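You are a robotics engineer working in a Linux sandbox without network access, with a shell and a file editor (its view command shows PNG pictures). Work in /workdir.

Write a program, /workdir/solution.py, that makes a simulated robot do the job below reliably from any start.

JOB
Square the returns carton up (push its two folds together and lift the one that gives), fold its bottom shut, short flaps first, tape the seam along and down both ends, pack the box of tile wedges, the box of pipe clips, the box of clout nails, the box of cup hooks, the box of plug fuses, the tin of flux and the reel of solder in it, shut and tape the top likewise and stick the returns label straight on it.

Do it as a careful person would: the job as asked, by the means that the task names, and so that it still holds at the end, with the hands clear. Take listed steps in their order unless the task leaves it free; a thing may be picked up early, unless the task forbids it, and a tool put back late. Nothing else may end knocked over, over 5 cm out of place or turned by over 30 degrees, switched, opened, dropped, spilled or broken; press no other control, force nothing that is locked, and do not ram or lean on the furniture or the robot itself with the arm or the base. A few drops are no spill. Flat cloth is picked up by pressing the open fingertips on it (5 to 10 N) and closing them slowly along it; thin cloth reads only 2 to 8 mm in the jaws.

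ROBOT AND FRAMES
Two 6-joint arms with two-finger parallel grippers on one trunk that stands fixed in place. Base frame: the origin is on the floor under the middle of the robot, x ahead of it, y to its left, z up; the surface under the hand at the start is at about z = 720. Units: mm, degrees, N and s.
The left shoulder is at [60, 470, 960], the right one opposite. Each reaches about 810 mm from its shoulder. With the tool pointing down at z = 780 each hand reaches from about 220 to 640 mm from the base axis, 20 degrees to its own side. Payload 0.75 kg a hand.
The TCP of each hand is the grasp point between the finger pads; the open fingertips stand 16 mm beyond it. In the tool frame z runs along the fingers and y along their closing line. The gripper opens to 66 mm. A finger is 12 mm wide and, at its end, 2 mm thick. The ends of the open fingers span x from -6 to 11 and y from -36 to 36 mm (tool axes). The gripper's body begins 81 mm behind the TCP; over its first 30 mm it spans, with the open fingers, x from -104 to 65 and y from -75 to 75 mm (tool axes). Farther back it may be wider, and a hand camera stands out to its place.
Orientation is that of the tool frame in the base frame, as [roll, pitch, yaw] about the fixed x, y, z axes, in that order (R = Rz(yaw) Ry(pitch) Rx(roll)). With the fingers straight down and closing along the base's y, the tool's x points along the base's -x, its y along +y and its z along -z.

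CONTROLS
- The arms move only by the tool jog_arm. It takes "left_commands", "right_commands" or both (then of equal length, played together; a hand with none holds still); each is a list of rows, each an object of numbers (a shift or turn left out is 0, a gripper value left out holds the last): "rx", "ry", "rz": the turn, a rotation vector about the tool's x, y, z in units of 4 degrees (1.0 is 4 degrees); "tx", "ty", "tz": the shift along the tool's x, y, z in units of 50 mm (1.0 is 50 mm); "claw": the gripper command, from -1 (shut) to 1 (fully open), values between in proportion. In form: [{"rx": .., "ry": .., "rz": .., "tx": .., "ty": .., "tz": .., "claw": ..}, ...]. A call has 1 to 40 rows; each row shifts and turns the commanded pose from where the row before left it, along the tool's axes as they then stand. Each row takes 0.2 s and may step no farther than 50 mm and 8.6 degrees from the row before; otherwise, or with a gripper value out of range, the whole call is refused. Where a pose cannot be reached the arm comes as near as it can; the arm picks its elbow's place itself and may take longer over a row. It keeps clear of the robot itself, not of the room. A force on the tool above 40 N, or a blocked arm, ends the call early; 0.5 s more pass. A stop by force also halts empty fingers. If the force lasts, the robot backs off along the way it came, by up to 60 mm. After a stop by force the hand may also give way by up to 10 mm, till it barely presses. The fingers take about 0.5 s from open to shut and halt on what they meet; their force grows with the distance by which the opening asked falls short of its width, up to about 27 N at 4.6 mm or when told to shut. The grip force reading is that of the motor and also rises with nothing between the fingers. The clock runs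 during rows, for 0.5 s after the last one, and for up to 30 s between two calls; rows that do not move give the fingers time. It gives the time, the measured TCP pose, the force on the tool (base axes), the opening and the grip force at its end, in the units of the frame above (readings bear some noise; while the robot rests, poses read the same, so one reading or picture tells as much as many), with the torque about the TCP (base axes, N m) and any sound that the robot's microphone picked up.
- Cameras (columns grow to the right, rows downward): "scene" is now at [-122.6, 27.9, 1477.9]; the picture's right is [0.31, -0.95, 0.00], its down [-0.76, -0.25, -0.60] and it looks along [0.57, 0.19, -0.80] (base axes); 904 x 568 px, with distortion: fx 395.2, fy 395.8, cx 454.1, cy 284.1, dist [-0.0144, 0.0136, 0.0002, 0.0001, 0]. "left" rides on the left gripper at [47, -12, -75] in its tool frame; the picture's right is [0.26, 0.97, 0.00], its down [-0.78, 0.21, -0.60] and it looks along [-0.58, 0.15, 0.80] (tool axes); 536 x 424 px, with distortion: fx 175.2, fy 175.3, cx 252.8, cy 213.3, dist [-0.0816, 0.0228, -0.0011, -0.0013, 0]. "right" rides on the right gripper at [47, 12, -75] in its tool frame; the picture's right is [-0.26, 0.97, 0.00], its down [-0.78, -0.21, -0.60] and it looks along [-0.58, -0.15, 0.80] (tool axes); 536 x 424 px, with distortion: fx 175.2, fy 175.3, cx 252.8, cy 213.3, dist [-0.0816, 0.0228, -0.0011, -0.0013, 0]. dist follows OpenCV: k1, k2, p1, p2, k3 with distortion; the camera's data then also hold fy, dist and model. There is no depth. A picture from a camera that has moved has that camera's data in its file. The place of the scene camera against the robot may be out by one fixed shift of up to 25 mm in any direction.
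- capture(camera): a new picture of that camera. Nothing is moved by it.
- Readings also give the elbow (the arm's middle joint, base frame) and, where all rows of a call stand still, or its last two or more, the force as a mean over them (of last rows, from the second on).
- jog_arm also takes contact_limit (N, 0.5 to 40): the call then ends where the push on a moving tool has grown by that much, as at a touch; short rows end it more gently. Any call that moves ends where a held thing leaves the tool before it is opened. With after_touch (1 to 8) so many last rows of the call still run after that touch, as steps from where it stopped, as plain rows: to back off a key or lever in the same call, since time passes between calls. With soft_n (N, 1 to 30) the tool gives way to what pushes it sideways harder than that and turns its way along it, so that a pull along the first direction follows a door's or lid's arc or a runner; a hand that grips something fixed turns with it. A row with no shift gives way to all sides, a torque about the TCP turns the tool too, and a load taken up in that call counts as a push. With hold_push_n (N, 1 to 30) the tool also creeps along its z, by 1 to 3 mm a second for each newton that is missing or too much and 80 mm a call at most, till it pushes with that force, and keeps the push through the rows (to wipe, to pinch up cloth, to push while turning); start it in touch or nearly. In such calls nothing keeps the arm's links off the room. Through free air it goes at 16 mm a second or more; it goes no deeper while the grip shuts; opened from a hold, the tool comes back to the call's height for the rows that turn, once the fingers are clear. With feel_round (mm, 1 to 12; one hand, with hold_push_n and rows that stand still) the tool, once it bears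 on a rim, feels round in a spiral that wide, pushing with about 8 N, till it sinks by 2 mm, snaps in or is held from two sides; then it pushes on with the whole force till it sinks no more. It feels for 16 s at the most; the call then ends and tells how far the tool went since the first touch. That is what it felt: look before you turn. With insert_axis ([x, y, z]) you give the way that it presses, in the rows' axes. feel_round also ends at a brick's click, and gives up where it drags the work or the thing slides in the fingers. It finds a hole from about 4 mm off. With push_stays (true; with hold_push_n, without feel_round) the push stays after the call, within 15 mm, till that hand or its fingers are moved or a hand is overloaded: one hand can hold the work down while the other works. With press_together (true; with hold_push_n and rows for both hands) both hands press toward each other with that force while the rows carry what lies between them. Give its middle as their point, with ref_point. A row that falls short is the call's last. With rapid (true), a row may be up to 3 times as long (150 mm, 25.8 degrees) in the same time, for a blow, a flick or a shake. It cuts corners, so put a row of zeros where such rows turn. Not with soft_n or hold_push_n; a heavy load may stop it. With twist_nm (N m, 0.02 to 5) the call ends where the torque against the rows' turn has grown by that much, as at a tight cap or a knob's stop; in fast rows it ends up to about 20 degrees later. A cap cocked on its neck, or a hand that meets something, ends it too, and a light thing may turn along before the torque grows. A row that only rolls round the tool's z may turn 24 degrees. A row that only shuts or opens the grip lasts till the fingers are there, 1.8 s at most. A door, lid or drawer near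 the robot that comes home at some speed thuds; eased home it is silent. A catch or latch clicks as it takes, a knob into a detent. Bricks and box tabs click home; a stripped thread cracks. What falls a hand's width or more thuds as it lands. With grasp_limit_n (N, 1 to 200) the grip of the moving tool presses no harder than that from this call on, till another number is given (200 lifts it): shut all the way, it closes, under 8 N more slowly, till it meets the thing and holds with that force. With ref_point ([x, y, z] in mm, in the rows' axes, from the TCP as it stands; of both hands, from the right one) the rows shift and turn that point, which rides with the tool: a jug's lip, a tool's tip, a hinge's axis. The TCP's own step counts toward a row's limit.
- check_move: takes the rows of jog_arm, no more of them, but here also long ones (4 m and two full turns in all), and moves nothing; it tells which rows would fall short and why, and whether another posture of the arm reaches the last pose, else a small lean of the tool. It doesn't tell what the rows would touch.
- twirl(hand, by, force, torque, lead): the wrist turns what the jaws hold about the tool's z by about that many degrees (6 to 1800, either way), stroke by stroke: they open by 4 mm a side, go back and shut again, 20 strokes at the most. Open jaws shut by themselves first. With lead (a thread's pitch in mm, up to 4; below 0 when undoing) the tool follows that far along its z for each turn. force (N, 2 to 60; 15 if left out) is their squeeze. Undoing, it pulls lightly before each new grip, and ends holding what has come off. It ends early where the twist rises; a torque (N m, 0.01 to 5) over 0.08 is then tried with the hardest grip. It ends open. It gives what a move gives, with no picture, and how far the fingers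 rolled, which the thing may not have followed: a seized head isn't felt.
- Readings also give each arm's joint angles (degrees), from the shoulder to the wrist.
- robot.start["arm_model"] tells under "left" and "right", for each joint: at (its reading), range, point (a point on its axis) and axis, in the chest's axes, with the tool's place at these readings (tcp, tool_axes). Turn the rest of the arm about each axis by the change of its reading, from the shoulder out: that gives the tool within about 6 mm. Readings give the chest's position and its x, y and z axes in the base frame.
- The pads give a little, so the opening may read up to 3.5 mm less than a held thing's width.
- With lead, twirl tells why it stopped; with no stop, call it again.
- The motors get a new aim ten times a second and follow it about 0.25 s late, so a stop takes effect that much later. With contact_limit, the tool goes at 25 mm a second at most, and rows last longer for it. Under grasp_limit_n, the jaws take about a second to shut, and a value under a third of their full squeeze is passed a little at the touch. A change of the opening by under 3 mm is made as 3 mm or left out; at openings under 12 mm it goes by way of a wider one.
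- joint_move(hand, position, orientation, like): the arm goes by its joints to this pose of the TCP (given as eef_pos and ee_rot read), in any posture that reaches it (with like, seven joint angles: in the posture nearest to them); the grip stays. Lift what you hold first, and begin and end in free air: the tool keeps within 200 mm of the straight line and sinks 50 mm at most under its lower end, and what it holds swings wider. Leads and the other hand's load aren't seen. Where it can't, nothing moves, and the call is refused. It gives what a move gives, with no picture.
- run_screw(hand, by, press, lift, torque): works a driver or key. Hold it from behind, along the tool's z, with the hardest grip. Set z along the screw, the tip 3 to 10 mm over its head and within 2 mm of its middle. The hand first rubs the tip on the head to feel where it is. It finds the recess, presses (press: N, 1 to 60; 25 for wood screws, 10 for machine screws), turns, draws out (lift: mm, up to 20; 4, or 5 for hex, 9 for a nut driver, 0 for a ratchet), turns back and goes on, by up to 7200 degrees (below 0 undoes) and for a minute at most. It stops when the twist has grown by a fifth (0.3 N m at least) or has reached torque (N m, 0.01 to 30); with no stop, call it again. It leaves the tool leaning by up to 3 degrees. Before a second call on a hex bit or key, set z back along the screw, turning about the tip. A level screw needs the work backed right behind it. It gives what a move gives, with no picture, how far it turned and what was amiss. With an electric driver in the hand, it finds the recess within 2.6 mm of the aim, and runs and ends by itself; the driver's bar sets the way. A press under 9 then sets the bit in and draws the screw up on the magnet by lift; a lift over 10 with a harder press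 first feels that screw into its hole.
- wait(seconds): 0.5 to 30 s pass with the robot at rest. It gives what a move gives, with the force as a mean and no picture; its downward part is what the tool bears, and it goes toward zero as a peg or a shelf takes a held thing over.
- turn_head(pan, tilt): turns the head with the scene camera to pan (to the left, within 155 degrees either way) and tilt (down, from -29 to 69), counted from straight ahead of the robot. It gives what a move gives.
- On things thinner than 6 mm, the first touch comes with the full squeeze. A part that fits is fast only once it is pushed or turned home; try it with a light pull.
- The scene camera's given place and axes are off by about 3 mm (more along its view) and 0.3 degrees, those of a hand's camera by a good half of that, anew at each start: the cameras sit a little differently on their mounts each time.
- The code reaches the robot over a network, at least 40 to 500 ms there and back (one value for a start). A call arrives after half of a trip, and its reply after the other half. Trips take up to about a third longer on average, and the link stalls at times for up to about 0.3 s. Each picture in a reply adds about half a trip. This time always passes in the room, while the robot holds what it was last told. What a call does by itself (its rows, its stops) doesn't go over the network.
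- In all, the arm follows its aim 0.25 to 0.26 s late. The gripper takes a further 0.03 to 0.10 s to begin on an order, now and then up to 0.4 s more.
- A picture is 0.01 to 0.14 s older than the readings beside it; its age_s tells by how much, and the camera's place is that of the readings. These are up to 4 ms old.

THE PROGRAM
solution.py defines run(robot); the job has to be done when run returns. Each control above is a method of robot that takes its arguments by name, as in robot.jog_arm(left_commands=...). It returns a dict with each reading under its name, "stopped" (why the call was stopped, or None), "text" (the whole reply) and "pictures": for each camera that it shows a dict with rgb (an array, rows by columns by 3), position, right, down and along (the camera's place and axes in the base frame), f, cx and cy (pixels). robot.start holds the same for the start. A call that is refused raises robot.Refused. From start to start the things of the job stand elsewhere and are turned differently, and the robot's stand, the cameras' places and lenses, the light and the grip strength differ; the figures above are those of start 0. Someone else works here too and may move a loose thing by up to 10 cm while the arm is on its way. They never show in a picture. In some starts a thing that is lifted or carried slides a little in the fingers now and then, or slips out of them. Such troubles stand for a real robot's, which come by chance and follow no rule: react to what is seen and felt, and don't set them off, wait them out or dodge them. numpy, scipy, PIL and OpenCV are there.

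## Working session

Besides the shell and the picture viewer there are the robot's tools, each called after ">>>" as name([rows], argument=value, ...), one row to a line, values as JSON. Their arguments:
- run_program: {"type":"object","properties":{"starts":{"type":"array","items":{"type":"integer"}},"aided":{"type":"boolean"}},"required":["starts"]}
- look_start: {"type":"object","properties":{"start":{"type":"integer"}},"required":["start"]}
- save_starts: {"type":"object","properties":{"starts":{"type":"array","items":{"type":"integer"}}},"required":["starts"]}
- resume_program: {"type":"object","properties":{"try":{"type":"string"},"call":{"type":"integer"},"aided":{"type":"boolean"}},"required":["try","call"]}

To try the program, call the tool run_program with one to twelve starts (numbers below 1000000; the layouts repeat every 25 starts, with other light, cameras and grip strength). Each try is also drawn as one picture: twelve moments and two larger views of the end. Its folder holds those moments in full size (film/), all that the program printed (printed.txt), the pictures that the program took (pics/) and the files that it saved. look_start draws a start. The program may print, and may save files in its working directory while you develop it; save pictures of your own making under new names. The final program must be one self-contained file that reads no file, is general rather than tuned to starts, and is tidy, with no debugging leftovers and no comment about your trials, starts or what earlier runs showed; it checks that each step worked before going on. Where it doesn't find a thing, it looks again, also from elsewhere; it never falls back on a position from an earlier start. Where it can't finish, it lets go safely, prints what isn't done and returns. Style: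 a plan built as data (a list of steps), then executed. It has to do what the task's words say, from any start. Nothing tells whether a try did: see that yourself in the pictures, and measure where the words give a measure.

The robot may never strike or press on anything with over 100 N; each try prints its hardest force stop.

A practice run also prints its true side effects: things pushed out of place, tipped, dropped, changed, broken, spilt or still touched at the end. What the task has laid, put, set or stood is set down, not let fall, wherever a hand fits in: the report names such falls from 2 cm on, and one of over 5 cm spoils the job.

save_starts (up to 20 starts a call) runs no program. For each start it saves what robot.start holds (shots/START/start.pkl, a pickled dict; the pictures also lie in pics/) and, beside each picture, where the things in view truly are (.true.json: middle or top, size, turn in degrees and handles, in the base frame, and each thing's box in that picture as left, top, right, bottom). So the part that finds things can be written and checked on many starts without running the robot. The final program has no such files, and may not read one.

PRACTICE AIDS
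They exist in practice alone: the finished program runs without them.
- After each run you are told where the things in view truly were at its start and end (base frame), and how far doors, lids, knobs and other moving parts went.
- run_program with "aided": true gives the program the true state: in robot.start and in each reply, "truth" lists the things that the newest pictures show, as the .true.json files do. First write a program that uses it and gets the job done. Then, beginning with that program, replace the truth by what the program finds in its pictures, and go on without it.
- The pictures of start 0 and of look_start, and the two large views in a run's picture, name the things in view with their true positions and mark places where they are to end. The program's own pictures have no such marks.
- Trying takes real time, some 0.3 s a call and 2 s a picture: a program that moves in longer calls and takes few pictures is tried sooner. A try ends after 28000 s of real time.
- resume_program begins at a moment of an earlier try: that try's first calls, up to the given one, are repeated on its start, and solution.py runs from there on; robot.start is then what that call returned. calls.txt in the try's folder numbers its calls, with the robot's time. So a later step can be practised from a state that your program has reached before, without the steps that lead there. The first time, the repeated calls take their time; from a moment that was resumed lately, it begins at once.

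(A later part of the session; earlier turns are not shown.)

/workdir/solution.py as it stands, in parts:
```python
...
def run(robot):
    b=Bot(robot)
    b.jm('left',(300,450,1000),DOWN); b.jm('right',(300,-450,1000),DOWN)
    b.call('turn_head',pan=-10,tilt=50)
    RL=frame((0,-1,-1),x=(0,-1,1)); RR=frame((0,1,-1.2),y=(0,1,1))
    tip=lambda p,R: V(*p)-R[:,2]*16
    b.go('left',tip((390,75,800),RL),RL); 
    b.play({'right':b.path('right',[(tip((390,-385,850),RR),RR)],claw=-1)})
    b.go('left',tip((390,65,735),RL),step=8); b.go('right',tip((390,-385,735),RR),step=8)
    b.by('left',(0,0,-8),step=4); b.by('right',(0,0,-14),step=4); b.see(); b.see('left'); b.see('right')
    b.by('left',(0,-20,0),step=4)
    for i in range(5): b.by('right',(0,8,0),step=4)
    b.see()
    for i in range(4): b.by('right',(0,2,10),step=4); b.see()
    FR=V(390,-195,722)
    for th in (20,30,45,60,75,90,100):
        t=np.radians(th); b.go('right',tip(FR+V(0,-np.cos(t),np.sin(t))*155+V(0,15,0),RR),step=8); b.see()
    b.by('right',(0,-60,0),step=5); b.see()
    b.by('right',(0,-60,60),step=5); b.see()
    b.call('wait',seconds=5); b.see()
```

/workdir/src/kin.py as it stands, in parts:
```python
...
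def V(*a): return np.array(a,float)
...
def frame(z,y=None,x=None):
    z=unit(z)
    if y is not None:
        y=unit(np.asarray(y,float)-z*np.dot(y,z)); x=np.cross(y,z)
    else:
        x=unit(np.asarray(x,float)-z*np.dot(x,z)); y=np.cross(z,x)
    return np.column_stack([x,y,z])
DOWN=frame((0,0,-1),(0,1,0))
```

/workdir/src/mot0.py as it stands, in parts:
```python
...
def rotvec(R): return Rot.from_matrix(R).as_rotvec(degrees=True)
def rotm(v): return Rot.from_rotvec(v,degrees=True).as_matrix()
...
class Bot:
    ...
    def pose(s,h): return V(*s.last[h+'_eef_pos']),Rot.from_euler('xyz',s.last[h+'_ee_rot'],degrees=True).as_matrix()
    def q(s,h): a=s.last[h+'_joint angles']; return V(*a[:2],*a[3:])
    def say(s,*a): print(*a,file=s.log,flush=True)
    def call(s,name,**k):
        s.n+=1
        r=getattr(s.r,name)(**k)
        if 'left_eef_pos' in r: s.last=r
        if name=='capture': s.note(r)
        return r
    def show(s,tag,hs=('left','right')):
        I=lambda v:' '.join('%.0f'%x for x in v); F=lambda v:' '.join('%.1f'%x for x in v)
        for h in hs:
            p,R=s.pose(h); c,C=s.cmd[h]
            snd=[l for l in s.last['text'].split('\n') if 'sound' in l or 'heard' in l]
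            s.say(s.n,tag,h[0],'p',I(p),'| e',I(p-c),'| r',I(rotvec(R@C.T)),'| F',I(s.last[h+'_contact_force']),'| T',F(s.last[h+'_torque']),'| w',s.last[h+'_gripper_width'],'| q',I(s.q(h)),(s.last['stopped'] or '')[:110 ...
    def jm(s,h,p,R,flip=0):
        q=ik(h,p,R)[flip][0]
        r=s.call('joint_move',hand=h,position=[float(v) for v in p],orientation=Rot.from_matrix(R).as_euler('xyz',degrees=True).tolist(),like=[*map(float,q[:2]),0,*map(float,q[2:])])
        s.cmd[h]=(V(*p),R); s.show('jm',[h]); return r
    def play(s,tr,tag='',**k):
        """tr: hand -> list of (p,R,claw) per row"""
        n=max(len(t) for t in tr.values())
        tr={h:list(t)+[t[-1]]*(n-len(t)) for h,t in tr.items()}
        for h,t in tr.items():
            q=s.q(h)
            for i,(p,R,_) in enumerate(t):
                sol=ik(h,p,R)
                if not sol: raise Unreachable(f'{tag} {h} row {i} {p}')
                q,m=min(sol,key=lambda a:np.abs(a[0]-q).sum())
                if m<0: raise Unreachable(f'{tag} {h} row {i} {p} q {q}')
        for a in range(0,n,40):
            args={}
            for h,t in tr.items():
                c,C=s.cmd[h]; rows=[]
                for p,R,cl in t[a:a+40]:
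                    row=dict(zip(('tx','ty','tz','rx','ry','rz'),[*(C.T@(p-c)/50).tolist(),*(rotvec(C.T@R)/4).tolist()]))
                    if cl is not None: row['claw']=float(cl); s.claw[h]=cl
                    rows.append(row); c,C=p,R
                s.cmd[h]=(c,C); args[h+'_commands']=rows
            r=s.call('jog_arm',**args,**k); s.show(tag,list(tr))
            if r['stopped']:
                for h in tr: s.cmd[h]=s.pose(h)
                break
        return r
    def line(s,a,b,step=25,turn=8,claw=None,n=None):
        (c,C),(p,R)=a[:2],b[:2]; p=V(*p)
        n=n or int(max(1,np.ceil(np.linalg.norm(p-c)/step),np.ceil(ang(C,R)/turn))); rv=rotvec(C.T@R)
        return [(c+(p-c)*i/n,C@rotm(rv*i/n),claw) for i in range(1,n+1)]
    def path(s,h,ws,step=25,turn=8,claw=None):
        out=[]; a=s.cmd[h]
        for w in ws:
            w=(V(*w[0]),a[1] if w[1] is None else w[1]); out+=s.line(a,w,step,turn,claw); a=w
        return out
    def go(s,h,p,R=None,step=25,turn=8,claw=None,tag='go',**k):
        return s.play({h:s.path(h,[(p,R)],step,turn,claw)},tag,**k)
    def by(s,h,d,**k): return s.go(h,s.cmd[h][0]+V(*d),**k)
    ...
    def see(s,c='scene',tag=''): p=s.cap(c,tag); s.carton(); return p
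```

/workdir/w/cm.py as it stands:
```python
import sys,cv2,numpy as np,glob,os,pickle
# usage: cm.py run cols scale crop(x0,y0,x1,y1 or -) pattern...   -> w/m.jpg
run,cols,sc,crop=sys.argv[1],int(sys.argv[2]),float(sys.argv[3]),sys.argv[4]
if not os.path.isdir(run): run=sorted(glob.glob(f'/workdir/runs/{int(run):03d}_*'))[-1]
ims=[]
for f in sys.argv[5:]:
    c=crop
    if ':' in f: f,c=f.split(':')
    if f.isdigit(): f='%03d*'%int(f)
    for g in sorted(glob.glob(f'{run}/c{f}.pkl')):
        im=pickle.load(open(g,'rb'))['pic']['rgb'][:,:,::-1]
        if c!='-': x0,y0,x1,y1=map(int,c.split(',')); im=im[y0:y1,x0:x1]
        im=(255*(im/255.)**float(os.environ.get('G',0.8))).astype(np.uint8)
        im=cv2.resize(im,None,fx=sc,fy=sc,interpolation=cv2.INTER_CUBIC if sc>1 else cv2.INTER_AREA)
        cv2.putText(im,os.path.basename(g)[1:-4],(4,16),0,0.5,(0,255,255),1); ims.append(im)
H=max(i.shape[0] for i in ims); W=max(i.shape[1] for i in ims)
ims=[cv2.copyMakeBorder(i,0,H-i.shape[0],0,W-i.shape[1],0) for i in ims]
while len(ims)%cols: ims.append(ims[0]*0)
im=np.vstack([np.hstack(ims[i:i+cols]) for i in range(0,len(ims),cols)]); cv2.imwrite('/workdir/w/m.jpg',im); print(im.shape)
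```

>>> run_program(starts=[7], aided=true)

```text
start 7: the program ran to its end; ended at 70 s after 47 calls; force stops 1, the hardest at 43 N; side effects: returns left is still touched; picture: runs/007_start7/film.png
truly, at the start (base frame, mm): returns carton middle [390.0, -75.0, 722.0], turned -90.0 degrees; box of tile wedges middle [391.0, 173.0, 738.0], turned -16.0 degrees; returns carton inside top [345.0, -75.0, 808.0], turned -90.0 degrees; box of pipe clips middle [247.0, 144.0, 737.0], turned -10.0 degrees; box of clout nails middle [556.0, 247.0, 736.0], turned 45.0 degrees; box of cup hooks middle [244.0, 295.0, 734.0], turned -54.0 degrees; box of plug fuses middle [572.0, -89.0, 731.0], turned -177.0 degrees; tin of flux middle [621.0, 72.0, 737.0], turned -66.0 degrees; reel of solder middle [452.0, 312.0, 734.0], turned -78.0 degrees; returns label middle [615.0, -395.0, 795.0], turned -90.0 degrees; returns carton front bottom flap middle [296.0, -75.0, 722.0], turned to 0.0 degrees (shut 90.0, open 0.0); returns carton left bottom flap middle [300.0, -40.0, 729.0], turned to 0.0 degrees (shut 90.0, open 0.0); returns carton left wall middle [390.0, -40.0, 729.0], turned to 2.0 degrees (shut 90.0, open 0.0); returns carton back bottom flap middle [296.0, -245.0, 732.0], turned to 0.0 degrees (shut 90.0, open 0.0); returns carton back wall middle [390.0, -245.0, 732.0], turned to 178.0 degrees (shut 90.0, open 0.0); returns carton left top flap middle [480.0, -40.0, 729.0], turned to 0.0 degrees (shut 90.0, open 0.0)
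truly, at the end (base frame, mm): returns carton middle [451.0, -16.0, 734.0], turned -89.0 degrees; box of tile wedges middle [411.0, 200.0, 738.0], turned -21.0 degrees; returns carton inside top [404.0, -8.0, 820.0], turned -89.0 degrees; box of pipe clips middle [247.0, 144.0, 737.0], turned -10.0 degrees; box of clout nails middle [556.0, 247.0, 736.0], turned 45.0 degrees; box of cup hooks middle [244.0, 295.0, 734.0], turned -54.0 degrees; tin of flux middle [621.0, 72.0, 737.0], turned -66.0 degrees; reel of solder middle [452.0, 312.0, 734.0], turned -78.0 degrees; returns label middle [615.0, -395.0, 795.0], turned -90.0 degrees; returns carton left wall middle [450.0, 20.0, 738.0], turned to 2.0 degrees (shut 90.0, open 0.0); returns carton left bottom flap middle [360.0, 19.0, 737.0], turned to -1.2 degrees (shut 90.0, open 0.0); returns carton left top flap middle [540.0, 22.0, 742.0], turned to -1.9 degrees (shut 90.0, open 0.0); returns carton front bottom flap middle [357.0, -17.0, 733.0], turned to 1.2 degrees (shut 90.0, open 0.0); returns carton front top flap middle [545.0, -14.0, 738.0], turned to 2.4 degrees (shut 90.0, open 0.0); red tape gun middle [425.0, -523.0, 749.0], turned 5.0 degrees; returns carton right wall middle [454.0, -220.0, 757.0], turned to 2.0 degrees (shut 90.0, open 0.0)
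truly, parts that move: returns carton front bottom flap turns from 90 (shut) to 0 (open) degrees: 0 at the start, 0 to 1.2 on the way, 1.2 at the end; returns carton left bottom flap turns from 90 (shut) to 0 (open) degrees: 0 at the start, -1.3 to 0 on the way, -1.2 at the end; returns carton left wall turns from 90 (shut) to 0 (open) degrees: 2 at the start, 2 to 2 on the way, 2 at the end; returns carton back bottom flap turns from 90 (shut) to 0 (open) degrees: 0 at the start, 0 to 0 on the way, 0 at the end; returns carton back wall turns from 90 (shut) to 0 (open) degrees: 178 at the start, 178 to 178 on the way, 178 at the end; returns carton left top flap turns from 90 (shut) to 0 (open) degrees: 0 at the start, -2 to 0 on the way, -1.9 at the end; returns carton back top flap turns from 90 (shut) to 0 (open) degrees: 0 at the start, 0 to 0 on the way, 0 at the end; returns carton front top flap turns from 90 (shut) to 0 (open) degrees: 0 at the start, 0 to 2.4 on the way, 2.4 at the end
```

```bash
cd /workdir; R=$(ls -d runs/* | tail -1); grep -v " cap " $R/log.txt | sed 's/ gun .*\]\]//; s/| q.*[0-9] $//' | cut -c1-200; python3 w/cm.py $R 5 1.2 330,170,630,420 '*scene'
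```

```text
1 jm l p 300 449 997 | e 0 -1 -3 | r -0 1 0 | F 3 -0 1 | T -0.0 0.1 0.1 | w 66.0 
2 jm r p 300 -450 996 | e -0 0 -4 | r -0 1 0 | F 3 -0 1 | T 0.0 0.1 0.0 | w 66.0 
4 go l p 384 92 805 | e -6 6 -6 | r 1 1 -0 | F -3 2 2 | T -0.0 0.1 -0.1 | w 66.0 
5  r p 387 -395 860 | e -3 0 -2 | r -1 1 0 | F -2 1 1 | T -0.1 -0.0 0.0 | w 0.0 
6 go l p 386 81 741 | e -4 5 -5 | r 1 1 0 | F -2 2 2 | T -0.0 0.0 -0.1 | w 66.0 
7 go r p 385 -394 747 | e -5 1 -1 | r -0 1 0 | F -1 0 2 | T 0.1 0.0 0.1 | w 0.0 
8 go l p 387 80 734 | e -3 4 -5 | r 1 1 0 | F -3 3 4 | T 0.0 0.1 -0.1 | w 66.0 
9 go r p 385 -395 734 | e -5 1 0 | r 0 1 0 | F -5 -1 12 | T -0.0 0.0 0.1 | w 0.0 
    C [390.0, -75.0, 722.0] y-90.0 t0 lbf=0 lw=2 bbf=0 bw=178 ltf=0
    C [390.0, -75.0, 722.0] y-90.0 t0 lbf=0 lw=2 bbf=0 bw=178 ltf=0
    C [390.0, -75.0, 722.0] y-90.0 t0 lbf=0 lw=2 bw=178 rw=2 rbf=-0
13 go l p 392 63 734 | e 2 7 -5 | r 0 1 1 | F -2 4 5 | T -0.0 -0.0 0.1 | w 66.0 
14 go r p 385 -394 734 | e -5 -7 0 | r 0 1 0 | F -8 -10 16 | T 0.1 0.2 0.2 | w 0.0 
15 go r p 385 -394 734 | e -5 -15 0 | r 0 1 -1 | F -13 -17 26 | T 0.1 0.2 0.3 | w 0.0 
16 go r p 385 -395 734 | e -5 -23 0 | r 0 1 -2 | F -2 -1 3 | T 0.0 0.0 0.0 | w 0.0 | q -9 36 124 60 47 -61 stopped in row 2 (right hand): the force on the tool passed its limit at 43 N (the readings a
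17 go r p 385 -395 734 | e -0 -8 0 | r -0 -0 -1 | F -3 -8 7 | T 0.1 0.0 0.1 | w 0.0 
18 go r p 386 -389 734 | e 1 -10 0 | r -0 -0 -1 | F -1 -7 4 | T 0.0 0.1 0.1 | w 0.0 
    C [389.0, -83.0, 722.0] y-90.0 t0 lbf=0 lw=2 bw=178 ltf=0 rw=2 rbf=-0
20 go r p 385 -385 738 | e 1 -8 -6 | r -1 0 -1 | F 2 -5 -4 | T -0.1 -0.1 -0.0 | w 0.0 
    C [392.0, -79.0, 723.0] y-91.0 t1 lbf=0 lw=2 bw=178 ltf=0 rw=2 rbf=-0
22 go r p 386 -383 748 | e 2 -8 -5 | r -1 0 -1 | F 2 -6 -5 | T -0.1 -0.0 -0.0 | w 0.0 
    C [393.0, -78.0, 726.0] y-91.0 t2 lbf=0 lw=2 bw=178 ltf=0 rw=2 rbf=-0
24 go r p 386 -382 758 | e 1 -9 -6 | r -1 0 -1 | F 2 -5 -4 | T -0.1 -0.1 0.0 | w 0.0 
    C [393.0, -77.0, 729.0] y-91.0 t3 lbf=0 lw=2 bw=178 ltf=0 rw=2 rbf=-0
26 go r p 386 -380 767 | e 2 -10 -6 | r -1 0 -1 | F 2 -5 -4 | T -0.1 -0.1 -0.0 | w 0.0 
    C [394.0, -77.0, 731.0] y-91.0 t5 lbf=0 lw=2 bw=178 ltf=0 rw=2 rbf=-0
28 go r p 391 -367 778 | e 1 -32 -9 | r -1 0 -3 | F -2 -19 -2 | T -0.1 0.1 0.3 | w 0.0 
    C [404.0, -65.0, 734.0] y-92.0 t6 lbf=0 lw=2 bw=178 ltf=0 rw=2 rbf=-0
30 go r p 397 -361 803 | e 7 -36 -9 | r -2 -0 -4 | F -1 -21 0 | T -0.1 0.1 0.2 | w 0.0 
    C [408.0, -62.0, 741.0] y-91.0 t9 lbf=0 lw=2 bw=178 ltf=0 rw=2 rbf=-0
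32 go r p 406 -351 833 | e 16 -51 -11 | r -2 -1 -6 | F 1 -1 2 | T 0.0 0.0 0.1 | w 0.0 | q -1 18 125 56 48 -36 stopped in row 6 (right hand): the arm was blocked (hand on something outside); the comman
    C [414.0, -56.0, 750.0] y-91.0 t14 lbf=0 lw=2 bw=178 ltf=0 rw=2 rbf=-0
34 go r p 416 -334 858 | e 26 -66 -10 | r -2 -1 -7 | F 0 1 0 | T -0.1 -0.1 -0.0 | w 0.0 | q 4 12 126 56 43 -25 stopped in row 12 (right hand): the arm was blocked (hand on something outside); the comm
    C [425.0, -42.0, 756.0] y-90.0 t16 lbf=0 lw=2 bw=178 ltf=0 rw=2 rbf=-0
36 go r p 425 -322 871 | e 35 -91 -13 | r -1 -1 -7 | F -0 -0 1 | T -0.1 -0.1 0.0 | w 0.0 | q 8 9 126 55 37 -16 stopped in row 11 (right hand): the arm was blocked; the commanded pose is now the measur
    C [433.0, -32.0, 760.0] y-90.0 t18 lbf=0 lw=2 bw=178 ltf=0 rw=2 rbf=-0
38 go r p 434 -310 875 | e 44 -120 -14 | r -1 -1 -7 | F 1 -0 -1 | T -0.1 -0.1 -0.0 | w 0.0 | q 12 8 126 54 30 -6 stopped in row 11 (right hand): the arm was blocked (hand on something outside); the co
    C [442.0, -21.0, 761.0] y-89.0 t19 lbf=0 lw=2 bw=178 ltf=0 rw=2 rbf=-0
40 go r p 442 -300 879 | e 52 -136 -8 | r -1 -1 -8 | F 1 1 0 | T -0.1 -0.1 -0.0 | w 0.0 | q 16 8 126 50 23 8 stopped in row 11 (right hand): the arm was blocked; the commanded pose is now the measured
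    C [451.0, -15.0, 735.0] y-89.0 t6 fbf=1 lbf=-1 lw=2 ltf=-2 rw=2 rbf=-0
42 go r p 440 -358 873 | e -2 2 -6 | r 0 1 -0 | F 3 0 -2 | T -0.1 -0.1 -0.0 | w 0.0 
    C [451.0, -15.0, 734.0] y-89.0 t6 fbf=1 lbf=-1 lw=2 ltf=-2 rw=2 ftf=2
44 go r p 438 -418 932 | e -5 1 -7 | r 1 1 -0 | F 1 0 -3 | T -0.0 -0.1 -0.1 | w 0.0 
    C [451.0, -15.0, 734.0] y-89.0 t6 fbf=1 lbf=-1 lw=2 ltf=-2 ftf=2
    C [451.0, -16.0, 734.0] y-89.0 t6 fbf=1 lbf=-1 lw=2 ltf=-2 ftf=2
(1200, 1800, 3)
```

View /workdir/w/m.jpg

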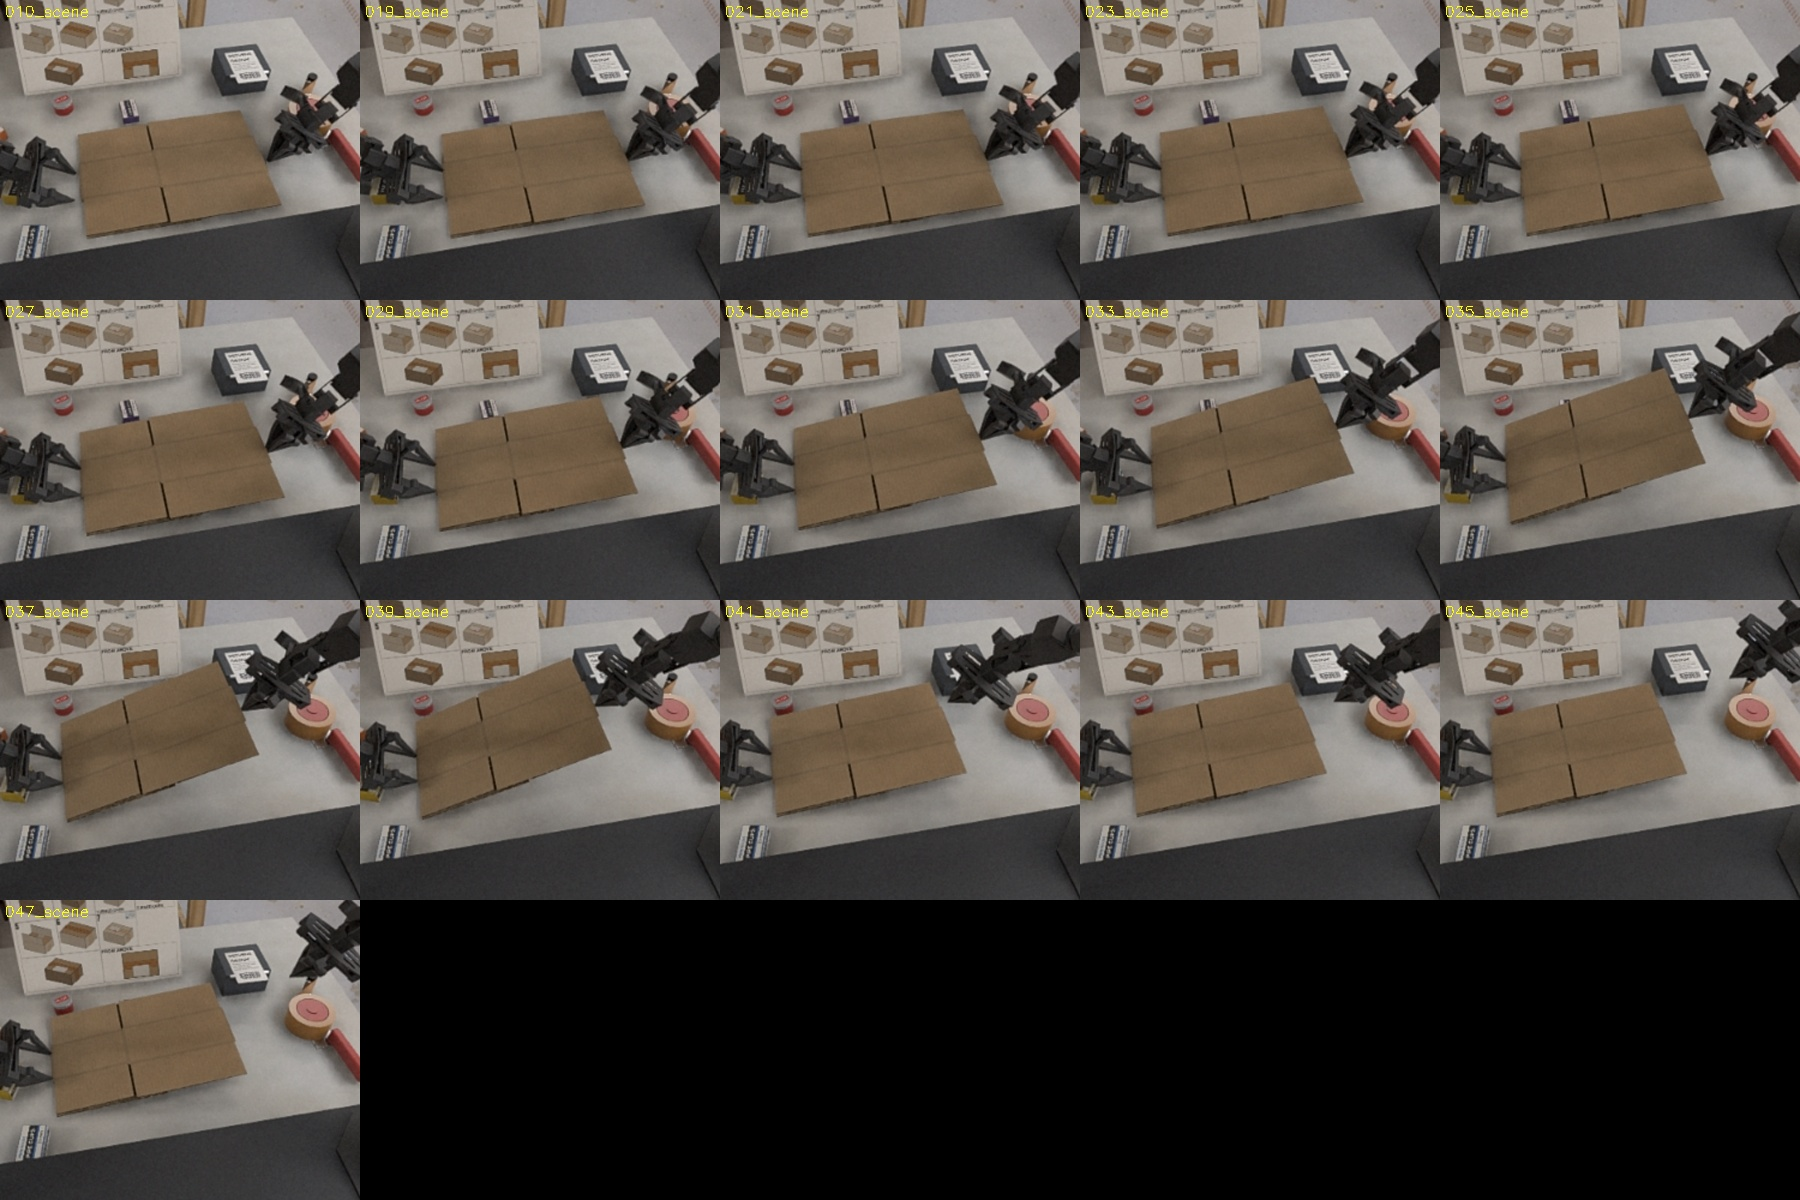

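```bash
cd /workdir; python3 - <<'EOF'
s=open('src/mot0.py').read()
s=s.replace("""        for h in hs:
            p,R=s.pose(h)""","""        pickle.dump(dict(n=s.n,cmd=dict(s.cmd),read={k:v for k,v in s.last.items() if k not in('pictures','truth')}),open('rec.pk','ab'))
        for h in hs:
            p,R=s.pose(h)""")
s=s.replace("""            if r['stopped']:
                for h in tr: s.cmd[h]=s.pose(h)""","""            if r['stopped']:
                s.say('      STOP',r['stopped'])
                for h in tr: s.cmd[h]=s.pose(h)""").replace("(s.last['stopped'] or '')[:110],","")
open('src/mot0.py','w').write(s)
EOF
cat > w/lg.sh <<'EOF'
#!/bin/bash
# lg.sh [run] : compact log
R=$(ls -d /workdir/runs/* | tail -1); [ -n "$1" ] && R=$(ls -d /workdir/runs/$(printf %03d $1)_*)
grep -v " cap " $R/log.txt | sed 's/| q.*[0-9] *$//' | cut -c1-${W:-230}; tail -3 $R/printed.txt | cut -c1-300
EOF
chmod +x w/lg.sh
cat > src/e2.py <<'EOF'
def run(robot):
    b=Bot(robot)
    b.jm('left',(300,450,1000),DOWN); b.jm('right',(300,-450,1000),DOWN)
    b.call('turn_head',pan=-10,tilt=50)
    RL=frame((0,-1,-1.2),y=(0,1,-1)); RR=frame((0,0.2,-1),y=(0,1,0))
    tip=lambda p,R: V(*p)-R[:,2]*16
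    b.play({'left':b.path('left',[(tip((390,65,800),RL),RL)],claw=-1),'right':b.path('right',[(tip((393,-385,850),RR),RR)],claw=-1)})
    b.go('left',tip((393,60,740),RL),step=8); b.go('right',tip((393,-380,740),RR),step=8)
    b.by('left',(0,0,-30),step=3,contact_limit=4); b.by('right',(0,0,-30),step=3,contact_limit=4)
    b.by('left',(0,0,1)); b.by('right',(0,0,4))
    b.see()
    def both(dl,dr,n=5,**k): return b.play({h:b.line(b.cmd[h],(b.cmd[h][0]+V(*d),b.cmd[h][1]),n=n) for h,d in(('left',dl),('right',dr))},'both',**k)
    for i in range(7):
        both((-2.5,-7,0),(-1,7,0))
    b.see(); b.see('left'); b.see('right')
    for i in range(3):
        both((0,0,0),(0,1,6)); b.see()
    for i in range(3):
        both((-2.5,-5,0),(-1,5,0)); b.see()
EOF
cat src/kin.py src/mot0.py src/e2.py > solution.py
```

```text
(no output)
```

>>> run_program(starts=[7], aided=true)

```text
start 7: the program ran to its end; ended at 48 s after 33 calls; force stops 0; side effects: none; picture: runs/008_start7/film.png
truly, at the start (base frame, mm): returns carton middle [390.0, -75.0, 722.0], turned -90.0 degrees; box of tile wedges middle [391.0, 173.0, 738.0], turned -16.0 degrees; returns carton inside top [345.0, -75.0, 808.0], turned -90.0 degrees; box of pipe clips middle [247.0, 144.0, 737.0], turned -10.0 degrees; box of clout nails middle [556.0, 247.0, 736.0], turned 45.0 degrees; box of cup hooks middle [244.0, 295.0, 734.0], turned -54.0 degrees; box of plug fuses middle [572.0, -89.0, 731.0], turned -177.0 degrees; tin of flux middle [621.0, 72.0, 737.0], turned -66.0 degrees; reel of solder middle [452.0, 312.0, 734.0], turned -78.0 degrees; returns label middle [615.0, -395.0, 795.0], turned -90.0 degrees; returns carton front bottom flap middle [296.0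, -75.0, 722.0], turned to 0.0 degrees (shut 90.0, open 0.0); returns carton left bottom flap middle [300.0, -40.0, 729.0], turned to 0.0 degrees (shut 90.0, open 0.0); returns carton left wall middle [390.0, -40.0, 729.0], turned to 2.0 degrees (shut 90.0, open 0.0); returns carton back bottom flap middle [296.0, -245.0, 732.0], turned to 0.0 degrees (shut 90.0, open 0.0); returns carton back wall middle [390.0, -245.0, 732.0], turned to 178.0 degrees (shut 90.0, open 0.0); returns carton left top flap middle [480.0, -40.0, 729.0], turned to 0.0 degrees (shut 90.0, open 0.0)
truly, at the end (base frame, mm): returns carton middle [393.0, -38.0, 722.0], turned -91.0 degrees; box of tile wedges middle [392.0, 172.0, 738.0], turned -15.0 degrees; returns carton inside top [349.0, -37.0, 808.0], turned -91.0 degrees; box of pipe clips middle [247.0, 144.0, 737.0], turned -10.0 degrees; box of cup hooks middle [244.0, 295.0, 734.0], turned -54.0 degrees; box of plug fuses middle [572.0, -89.0, 731.0], turned -177.0 degrees; tin of flux middle [621.0, 72.0, 737.0], turned -66.0 degrees; reel of solder middle [452.0, 312.0, 734.0], turned -78.0 degrees; returns label middle [615.0, -395.0, 795.0], turned -90.0 degrees; returns carton left wall middle [394.0, -3.0, 729.0], turned to 2.0 degrees (shut 90.0, open 0.0); returns carton left bottom flap middle [304.0, -1.0, 729.0], turned to 0.0 degrees (shut 90.0, open 0.0); returns carton front bottom flap middle [300.0, -36.0, 722.0], turned to 0.0 degrees (shut 90.0, open 0.0); returns carton back wall middle [389.0, -208.0, 732.0], turned to 178.0 degrees (shut 90.0, open 0.0); returns carton left top flap middle [484.0, -6.0, 729.0], turned to 0.0 degrees (shut 90.0, open 0.0); returns carton back bottom flap middle [295.0,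 -206.0, 732.0], turned to 0.0 degrees (shut 90.0, open 0.0); returns carton front top flap middle [487.0, -41.0, 722.0], turned to 0.0 degrees (shut 90.0, open 0.0)
truly, parts that move: returns carton front bottom flap turns from 90 (shut) to 0 (open) degrees: 0 at the start, 0 to 0 on the way, 0 at the end; returns carton left bottom flap turns from 90 (shut) to 0 (open) degrees: 0 at the start, 0 to 0 on the way, 0 at the end; returns carton left wall turns from 90 (shut) to 0 (open) degrees: 2 at the start, 2 to 2 on the way, 2 at the end; returns carton back bottom flap turns from 90 (shut) to 0 (open) degrees: 0 at the start, 0 to 0 on the way, 0 at the end; returns carton back wall turns from 90 (shut) to 0 (open) degrees: 178 at the start, 178 to 178 on the way, 178 at the end; returns carton left top flap turns from 90 (shut) to 0 (open) degrees: 0 at the start, 0 to 0 on the way, 0 at the end; returns carton back top flap turns from 90 (shut) to 0 (open) degrees: 0 at the start, 0 to 0 on the way, 0 at the end; returns carton front top flap turns from 90 (shut) to 0 (open) degrees: 0 at the start, 0 to 0 on the way, 0 at the end
```

```bash
cd /workdir; w/lg.sh | sed 's/ gun .*\]\]//'; python3 w/cm.py 8 3 1.2 - '*left' '*right' '*27_scene:300,120,700,480'
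```

```text
1 jm l p 300 449 996 | e 0 -1 -4 | r -0 1 0 | F 3 0 1 | T -0.1 0.1 0.1 | w 66.0 
2 jm r p 300 -449 996 | e 0 1 -4 | r -0 1 0 | F 3 0 1 | T 0.1 0.1 0.0 | w 66.0 
4  l p 385 82 804 | e -5 7 -8 | r 1 1 -0 | F -2 3 1 | T 0.0 0.1 -0.1 | w 0.0 
4  r p 389 -390 863 | e -4 -2 -3 | r -0 1 -0 | F -2 -0 0 | T -0.1 0.1 0.1 | w 0.0 
5 go l p 389 75 746 | e -4 5 -6 | r 1 1 -0 | F -2 2 2 | T 0.0 0.1 -0.1 | w 0.0 
6 go r p 392 -383 755 | e -1 0 -1 | r -0 0 -0 | F 0 1 2 | T 0.0 0.1 0.0 | w 0.0 
7 go l p 392 73 746 | e -2 3 24 | r 1 1 0 | F 1 -1 4 | T 0.6 -0.1 0.1 | w 0.0 
      STOP stopped in row 2 (left hand): the force on the tool changed by as much as was asked; the commanded pose now lies on the row's line, as far along as the tool got
8 go r p 392 -383 737 | e -1 -0 11 | r 0 -0 -0 | F 0 1 3 | T 0.0 -0.1 -0.0 | w 0.0 
      STOP stopped in row 9 (right hand): the force on the tool changed by as much as was asked; the commanded pose now lies on the row's line, as far along as the tool got
9 go l p 391 74 746 | e -1 0 -1 | r 0 -0 -0 | F 0 0 1 | T 0.2 -0.0 0.0 | w 0.0 
10 go r p 390 -384 737 | e -3 -0 -4 | r -0 1 0 | F 1 0 -2 | T 0.0 -0.1 -0.0 | w 0.0 
    C [390.0, -75.0, 722.0] y-90.0 t0 lbf=0 lw=2 bbf=0 bw=178 ltf=0
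12 both l p 387 69 747 | e -2 2 -0 | r 0 0 -0 | F -1 2 2 | T -0.1 0.1 -0.1 | w 0.0 
12 both r p 387 -377 737 | e -4 -0 -3 | r -0 1 -0 | F 1 -0 -2 | T 0.0 0.1 0.0 | w 0.0 
13 both l p 387 61 750 | e 0 1 3 | r 0 0 -0 | F -2 3 1 | T -0.0 0.1 -0.0 | w 0.0 
13 both r p 387 -371 737 | e -3 -1 -4 | r -0 1 -0 | F 1 -0 -0 | T -0.0 0.1 0.0 | w 0.0 
14 both l p 385 53 750 | e 1 1 3 | r 0 -0 -0 | F -2 1 1 | T -0.1 0.1 -0.0 | w 0.0 
14 both r p 386 -364 738 | e -4 -2 -3 | r -0 1 -0 | F -1 -1 -2 | T 0.0 -0.0 -0.1 | w 0.0 
15 both l p 382 47 750 | e 0 2 3 | r 0 0 -0 | F -2 2 2 | T -0.1 0.1 -0.0 | w 0.0 
15 both r p 385 -358 738 | e -4 -3 -3 | r -0 1 -0 | F -0 -0 -1 | T 0.0 0.0 -0.0 | w 0.0 
16 both l p 379 39 750 | e 0 1 3 | r 0 0 -0 | F -1 2 1 | T -0.1 0.1 -0.1 | w 0.0 
16 both r p 385 -351 739 | e -2 -2 -2 | r -0 1 -0 | F -1 -1 1 | T 0.0 0.1 0.1 | w 0.0 
17 both l p 377 33 750 | e 1 2 3 | r 0 0 -0 | F -2 2 1 | T -0.1 0.1 -0.0 | w 0.0 
17 both r p 383 -343 739 | e -3 -2 -2 | r -0 1 -0 | F -1 -1 0 | T 0.0 0.1 0.0 | w 0.0 
18 both l p 374 26 750 | e -0 2 3 | r 0 0 -0 | F -3 3 2 | T -0.0 0.1 -0.0 | w 0.0 
18 both r p 383 -336 740 | e -2 -2 -1 | r -0 1 -0 | F -2 -1 2 | T 0.0 0.1 -0.0 | w 0.0 
    C [393.0, -39.0, 722.0] y-91.0 t0 fbf=0 lbf=0 lw=2 bw=178 ltf=0 ftf=0
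    C [393.0, -39.0, 722.0] y-91.0 t0 fbf=0 lbf=0 lw=2 bw=178 ltf=0 ftf=0
    C [393.0, -39.0, 722.0] y-91.0 t0 fbf=0 lbf=0 lw=2 bw=178 ltf=0 ftf=0 rbf=-0
22 both l p 374 26 750 | e -0 1 3 | r 0 0 -0 | F -2 4 2 | T -0.1 0.1 -0.1 | w 0.0 
22 both r p 381 -335 741 | e -4 -2 -6 | r -1 1 -0 | F -0 -0 -3 | T -0.0 -0.1 -0.1 | w 0.0 
    C [393.0, -38.0, 722.0] y-91.0 t0 fbf=0 lbf=0 lw=2 bw=178 ltf=0 ftf=0 rbf=-0
24 both l p 374 25 750 | e 0 1 3 | r 0 -0 -0 | F -2 2 1 | T -0.0 0.1 0.0 | w 0.0 
24 both r p 381 -334 746 | e -4 -2 -7 | r -1 1 -0 | F 1 1 -4 | T -0.0 -0.1 -0.1 | w 0.0 
    C [393.0, -38.0, 722.0] y-91.0 t0 fbf=0 lbf=0 lw=2 bw=178 ltf=0 ftf=0 rbf=-0
26 both l p 374 25 750 | e 0 1 3 | r 0 -0 -0 | F -1 1 2 | T 0.0 0.0 -0.0 | w 0.0 
26 both r p 382 -333 752 | e -4 -2 -7 | r -1 1 -0 | F 1 0 -4 | T 0.0 -0.1 -0.1 | w 0.0 
    C [393.0, -38.0, 722.0] y-91.0 t0 fbf=0 lbf=0 lw=2 bw=178 ltf=0 ftf=0 rbf=-0
28 both l p 372 21 750 | e 1 1 3 | r 0 0 -0 | F -2 3 2 | T -0.1 0.1 -0.0 | w 0.0 
28 both r p 380 -329 752 | e -4 -3 -6 | r -1 1 -0 | F -1 -1 -3 | T 0.0 -0.1 -0.0 | w 0.0 
    C [393.0, -38.0, 722.0] y-91.0 t0 fbf=0 lbf=0 lw=2 bw=178 ltf=0 ftf=0 rbf=-0
30 both l p 369 16 750 | e 0 2 3 | r 0 0 -0 | F -2 3 2 | T -0.0 0.1 -0.0 | w 0.0 
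30 both r p 379 -324 753 | e -4 -2 -6 | r -1 1 0 | F -1 -1 -2 | T 0.1 0.1 -0.0 | w 0.0 
    C [393.0, -38.0, 722.0] y-91.0 t0 fbf=0 lbf=0 lw=2 bw=178 ltf=0 ftf=0 rbf=-0
32 both l p 368 11 751 | e 1 2 4 | r 0 0 -0 | F -3 2 2 | T -0.0 0.1 -0.1 | w 0.0 
32 both r p 378 -318 754 | e -5 -2 -5 | r -1 1 -0 | F 0 1 -1 | T 0.0 0.1 -0.0 | w 0.0 
    C [393.0, -38.0, 722.0] y-91.0 t0 fbf=0 lbf=0 lw=2 bbf=0 bw=178 ltf=0 rbf=-0
(509, 1929, 3)
```

View /workdir/w/m.jpg

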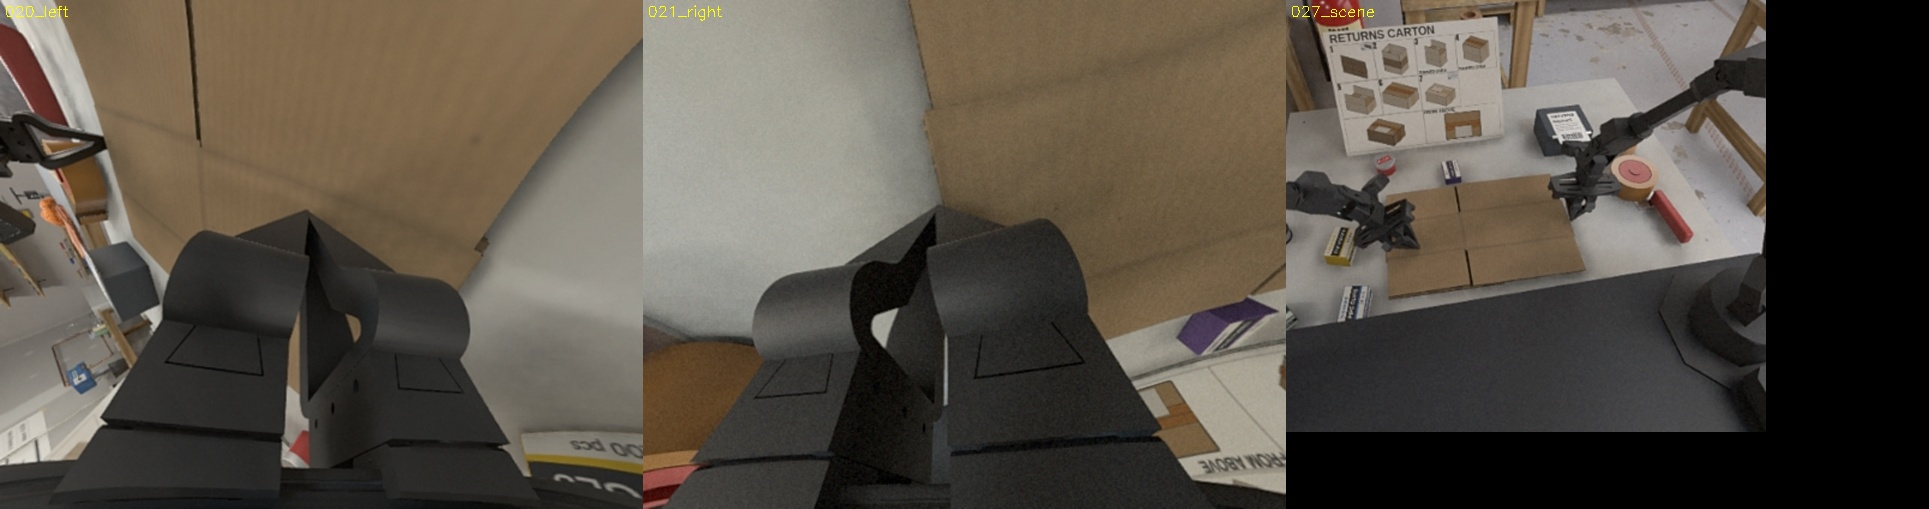

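```bash
cd /workdir; python3 - <<'EOF'
s=open('src/mot0.py').read()
s=s.replace("""                s.say('      STOP',r['stopped'])
                for h in tr: s.cmd[h]=s.pose(h)""","""                s.say('      STOP',r['stopped'].replace('stopped in ','').replace('the commanded pose','cmd').replace('the force on the tool changed by as much as was asked','touch').replace("now lies on the row's line, as far along as the tool got",'on line')[:200])
                for h,t in tr.items():
                    if "on the row's line" in r['stopped']:
                        m=s.pose(h)[0]; pts=[st[h]]+[x[:2] for x in t[a:a+40]]; best=None
                        for A,B in zip(pts,pts[1:]):
                            d=B[0]-A[0]; f=np.clip((m-A[0])@d/(d@d),0,1) if d@d>1e-9 else 1; P=A[0]+f*d
                            if best is None or np.linalg.norm(P-m)<best[0]: best=(np.linalg.norm(P-m),P,A[1]@rotm(rotvec(A[1].T@B[1])*f))
                        s.cmd[h]=best[1:]
                    else: s.cmd[h]=s.pose(h)""").replace("            args={}\n","            args={}; st=dict(s.cmd)\n")
s=s.replace("""s.say(s.n,tag,h[0],'p',I(p),'| e',I(p-c),'| r',I(rotvec(R@C.T)),'| F',I(s.last[h+'_contact_force']),'| T',F(s.last[h+'_torque']),'| w',s.last[h+'_gripper_width'],'| q',I(s.q(h)),*snd)""",
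"""s.say(s.n,tag,h[0].upper(),I(p),'e',I(p-c),'F',I(s.last[h+'_contact_force']),'w',round(s.last[h+'_gripper_width']),*snd,'| q',I(s.q(h)),'r',I(rotvec(R@C.T)),'T',F(s.last[h+'_torque']))""").replace("lambda v:' '.join('%.0f'%x for x in v)","lambda v:','.join('%d'%round(x) for x in v)")
open('src/mot0.py','w').write(s)
s=open('src/e2.py').read()
s=s.replace("frame((0,-1,-1.2),y=(0,1,-1))","frame((0,-0.5,-1),y=(0,1,-1))").replace("for i in range(7):\n        both((-2.5,-7,0),(-1,7,0))","for i in range(4):\n        both((-4,-11,0),(-2,11,0))").replace("b.by('left',(0,0,1)); b.by('right',(0,0,4))","b.by('left',(0,0,3)); b.by('right',(0,0,4))")
open('src/e2.py','w').write(s)
EOF
cat src/kin.py src/mot0.py src/e2.py > solution.py
```

```text
(no output)
```

>>> run_program(starts=[7], aided=true)

```text
start 7: the program ran to its end; ended at 43 s after 30 calls; force stops 0; side effects: returns is still touched; returns left is still touched; returns back is still touched; picture: runs/009_start7/film.png
truly, at the start (base frame, mm): returns carton middle [390.0, -75.0, 722.0], turned -90.0 degrees; box of tile wedges middle [391.0, 173.0, 738.0], turned -16.0 degrees; returns carton inside top [345.0, -75.0, 808.0], turned -90.0 degrees; box of pipe clips middle [247.0, 144.0, 737.0], turned -10.0 degrees; box of clout nails middle [556.0, 247.0, 736.0], turned 45.0 degrees; box of cup hooks middle [244.0, 295.0, 734.0], turned -54.0 degrees; box of plug fuses middle [572.0, -89.0, 731.0], turned -177.0 degrees; tin of flux middle [621.0, 72.0, 737.0], turned -66.0 degrees; reel of solder middle [452.0, 312.0, 734.0], turned -78.0 degrees; returns label middle [615.0, -395.0, 795.0], turned -90.0 degrees; returns carton front bottom flap middle [296.0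, -75.0, 722.0], turned to 0.0 degrees (shut 90.0, open 0.0); returns carton left bottom flap middle [300.0, -40.0, 729.0], turned to 0.0 degrees (shut 90.0, open 0.0); returns carton left wall middle [390.0, -40.0, 729.0], turned to 2.0 degrees (shut 90.0, open 0.0); returns carton back bottom flap middle [296.0, -245.0, 732.0], turned to 0.0 degrees (shut 90.0, open 0.0); returns carton back wall middle [390.0, -245.0, 732.0], turned to 178.0 degrees (shut 90.0, open 0.0); returns carton left top flap middle [480.0, -40.0, 729.0], turned to 0.0 degrees (shut 90.0, open 0.0)
truly, at the end (base frame, mm): returns carton middle [402.0, -75.0, 722.0], turned -92.0 degrees; box of tile wedges middle [391.0, 173.0, 738.0], turned -16.0 degrees; returns carton inside top [357.0, -74.0, 808.0], turned -92.0 degrees; box of pipe clips middle [247.0, 144.0, 737.0], turned -10.0 degrees; box of clout nails middle [556.0, 247.0, 736.0], turned 45.0 degrees; box of cup hooks middle [244.0, 295.0, 734.0], turned -54.0 degrees; box of plug fuses middle [572.0, -89.0, 731.0], turned -177.0 degrees; tin of flux middle [621.0, 72.0, 737.0], turned -66.0 degrees; reel of solder middle [452.0, 312.0, 734.0], turned -78.0 degrees; returns label middle [615.0, -395.0, 795.0], turned -90.0 degrees; returns carton left wall middle [403.0, -40.0, 735.0], turned to 6.5 degrees (shut 90.0, open 0.0); returns carton left bottom flap middle [313.0, -37.0, 735.0], turned to 0.0 degrees (shut 90.0, open 0.0); returns carton right bottom flap middle [305.0, -277.0, 731.0], turned to -0.0 degrees (shut 90.0, open 0.0); returns carton back wall middle [396.0, -244.0, 745.0], turned to 173.6 degrees (shut 90.0, open 0.0); returns carton left top flap middle [493.0, -43.0, 735.0], turned to 0.0 degrees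 (shut 90.0, open 0.0); returns carton front bottom flap middle [308.0, -72.0, 722.0], turned to 0.1 degrees (shut 90.0, open 0.0)
truly, parts that move: returns carton front bottom flap turns from 90 (shut) to 0 (open) degrees: 0 at the start, 0 to 0.1 on the way, 0.1 at the end; returns carton left bottom flap turns from 90 (shut) to 0 (open) degrees: 0 at the start, 0 to 0 on the way, 0 at the end; returns carton left wall turns from 90 (shut) to 0 (open) degrees: 2 at the start, 2 to 6.5 on the way, 6.5 at the end; returns carton back bottom flap turns from 90 (shut) to 0 (open) degrees: 0 at the start, 0 to 0 on the way, 0 at the end; returns carton back wall turns from 90 (shut) to 0 (open) degrees: 178 at the start, 173.6 to 178 on the way, 173.6 at the end; returns carton left top flap turns from 90 (shut) to 0 (open) degrees: 0 at the start, 0 to 0 on the way, 0 at the end; returns carton back top flap turns from 90 (shut) to 0 (open) degrees: 0 at the start, 0 to 0 on the way, 0 at the end; returns carton front top flap turns from 90 (shut) to 0 (open) degrees: 0 at the start, 0 to 0 on the way, 0 at the end
```

```bash
cd /workdir; w/lg.sh | sed 's/ gun .*\]\]//; s/ [a-z]*f=[-0-9]*//g' | tail -n +7
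```

```text
7 go L 389,72,737 e -4,5,13 F -1,2,5 w 0 
      STOP row 6 (left hand): touch; cmd on line
8 go R 392,-384,736 e -1,-1,11 F 1,1,4 w 0 
      STOP row 9 (right hand): touch; cmd on line
9 go L 389,72,737 e -4,5,-3 F 1,-2,-1 w 0 
10 go R 389,-384,737 e -4,-1,-4 F 1,1,-3 w 0 
    C [390.0, -75.0, 722.0] y-90.0 t0 lw=2 bw=178
12 both L 383,64,740 e -6,8,-1 F -2,3,1 w 0 
12 both R 386,-373,737 e -5,-1,-4 F 0,-1,-1 w 0 
13 both L 386,57,740 e 1,12,0 F -3,7,1 w 0 
13 both R 386,-370,737 e -3,-9,-3 F 0,-5,0 w 0 
14 both L 390,56,740 e 9,21,0 F -7,16,9 w 0 
14 both R 386,-371,737 e 0,-21,-3 F -1,-13,1 w 0 
15 both L 394,54,740 e 17,31,0 F -9,24,13 w 0 
15 both R 387,-371,737 e 2,-32,-3 F -2,-20,2 w 0 
    C [397.0, -74.0, 722.0] y-91.0 t0 lw=2 bw=178
    C [397.0, -74.0, 722.0] y-91.0 t0 lw=2 bw=178
    C [397.0, -74.0, 722.0] y-91.0 t0 lw=2 bw=178
19 both L 395,54,740 e 18,31,0 F -6,22,12 w 0 
19 both R 387,-372,738 e 2,-34,-8 F 1,-18,-4 w 0 
    C [398.0, -75.0, 722.0] y-91.0 t0 lw=2 bw=178
21 both L 396,54,740 e 19,31,0 F -5,21,11 w 0 
21 both R 387,-371,744 e 2,-34,-9 F 0,-19,-3 w 0 
    C [398.0, -75.0, 723.0] y-91.0 t1 lw=2 bw=178
23 both L 396,54,740 e 19,31,0 F -4,20,11 w 0 
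23 both R 387,-371,750 e 2,-35,-9 F 1,-18,-4 w 0 
    C [399.0, -75.0, 725.0] y-91.0 t2 lw=2 bw=178
25 both L 397,54,740 e 22,36,0 F -7,22,11 w 0 
25 both R 387,-371,750 e 3,-40,-8 F 1,-22,-3 w 0 
    C [399.0, -75.0, 725.0] y-91.0 t2 lw=2 bw=178
27 both L 399,53,740 e 27,40,0 F -9,29,17 w 0 
27 both R 387,-371,751 e 4,-44,-8 F 0,-25,-2 w 0 
    C [401.0, -75.0, 722.0] y-92.0 t0 lw=6 bw=174
29 both L 400,53,740 e 31,45,0 F -8,29,15 w 0 
29 both R 387,-370,751 e 5,-49,-8 F -2,-28,0 w 0 
    C [402.0, -75.0, 722.0] y-92.0 t0 lw=6 bw=174
```

```bash
cd /workdir; python3 - <<'EOF'
s=open('src/e2.py').read()
s=s[:s.index("    b.see(); b.see('left')")]
s+='''    both((0,0,0),(0,3,22)); both((-5,-10,0),(-2,10,0)); b.see()
    both((4,8,0),(2,-5,15)); b.see()
    both((10,22,3),(2,-15,15)); b.see()
    FR=V(392,-195,724)
    def to(th,back=0):
        t=np.radians(th); return b.go('right',tip(FR+V(0,-np.cos(t),np.sin(t))*170+V(0,-3-back,-8),RR),step=6)
    for th in (25,35,45,55,65): to(th); b.see()
    RL2=frame((0,-1,-1),y=(0,1,-1)); b.go('left',tip((390,50,745),RL2),RL2,step=4,turn=3); b.see()
    for th in (75,90): to(th); b.see()
    for th in (80,70,60,50): to(th,5); b.see()
'''
open('src/e2.py','w').write(s)
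EOF
cat src/kin.py src/mot0.py src/e2.py > solution.py
```

```text
(no output)
```

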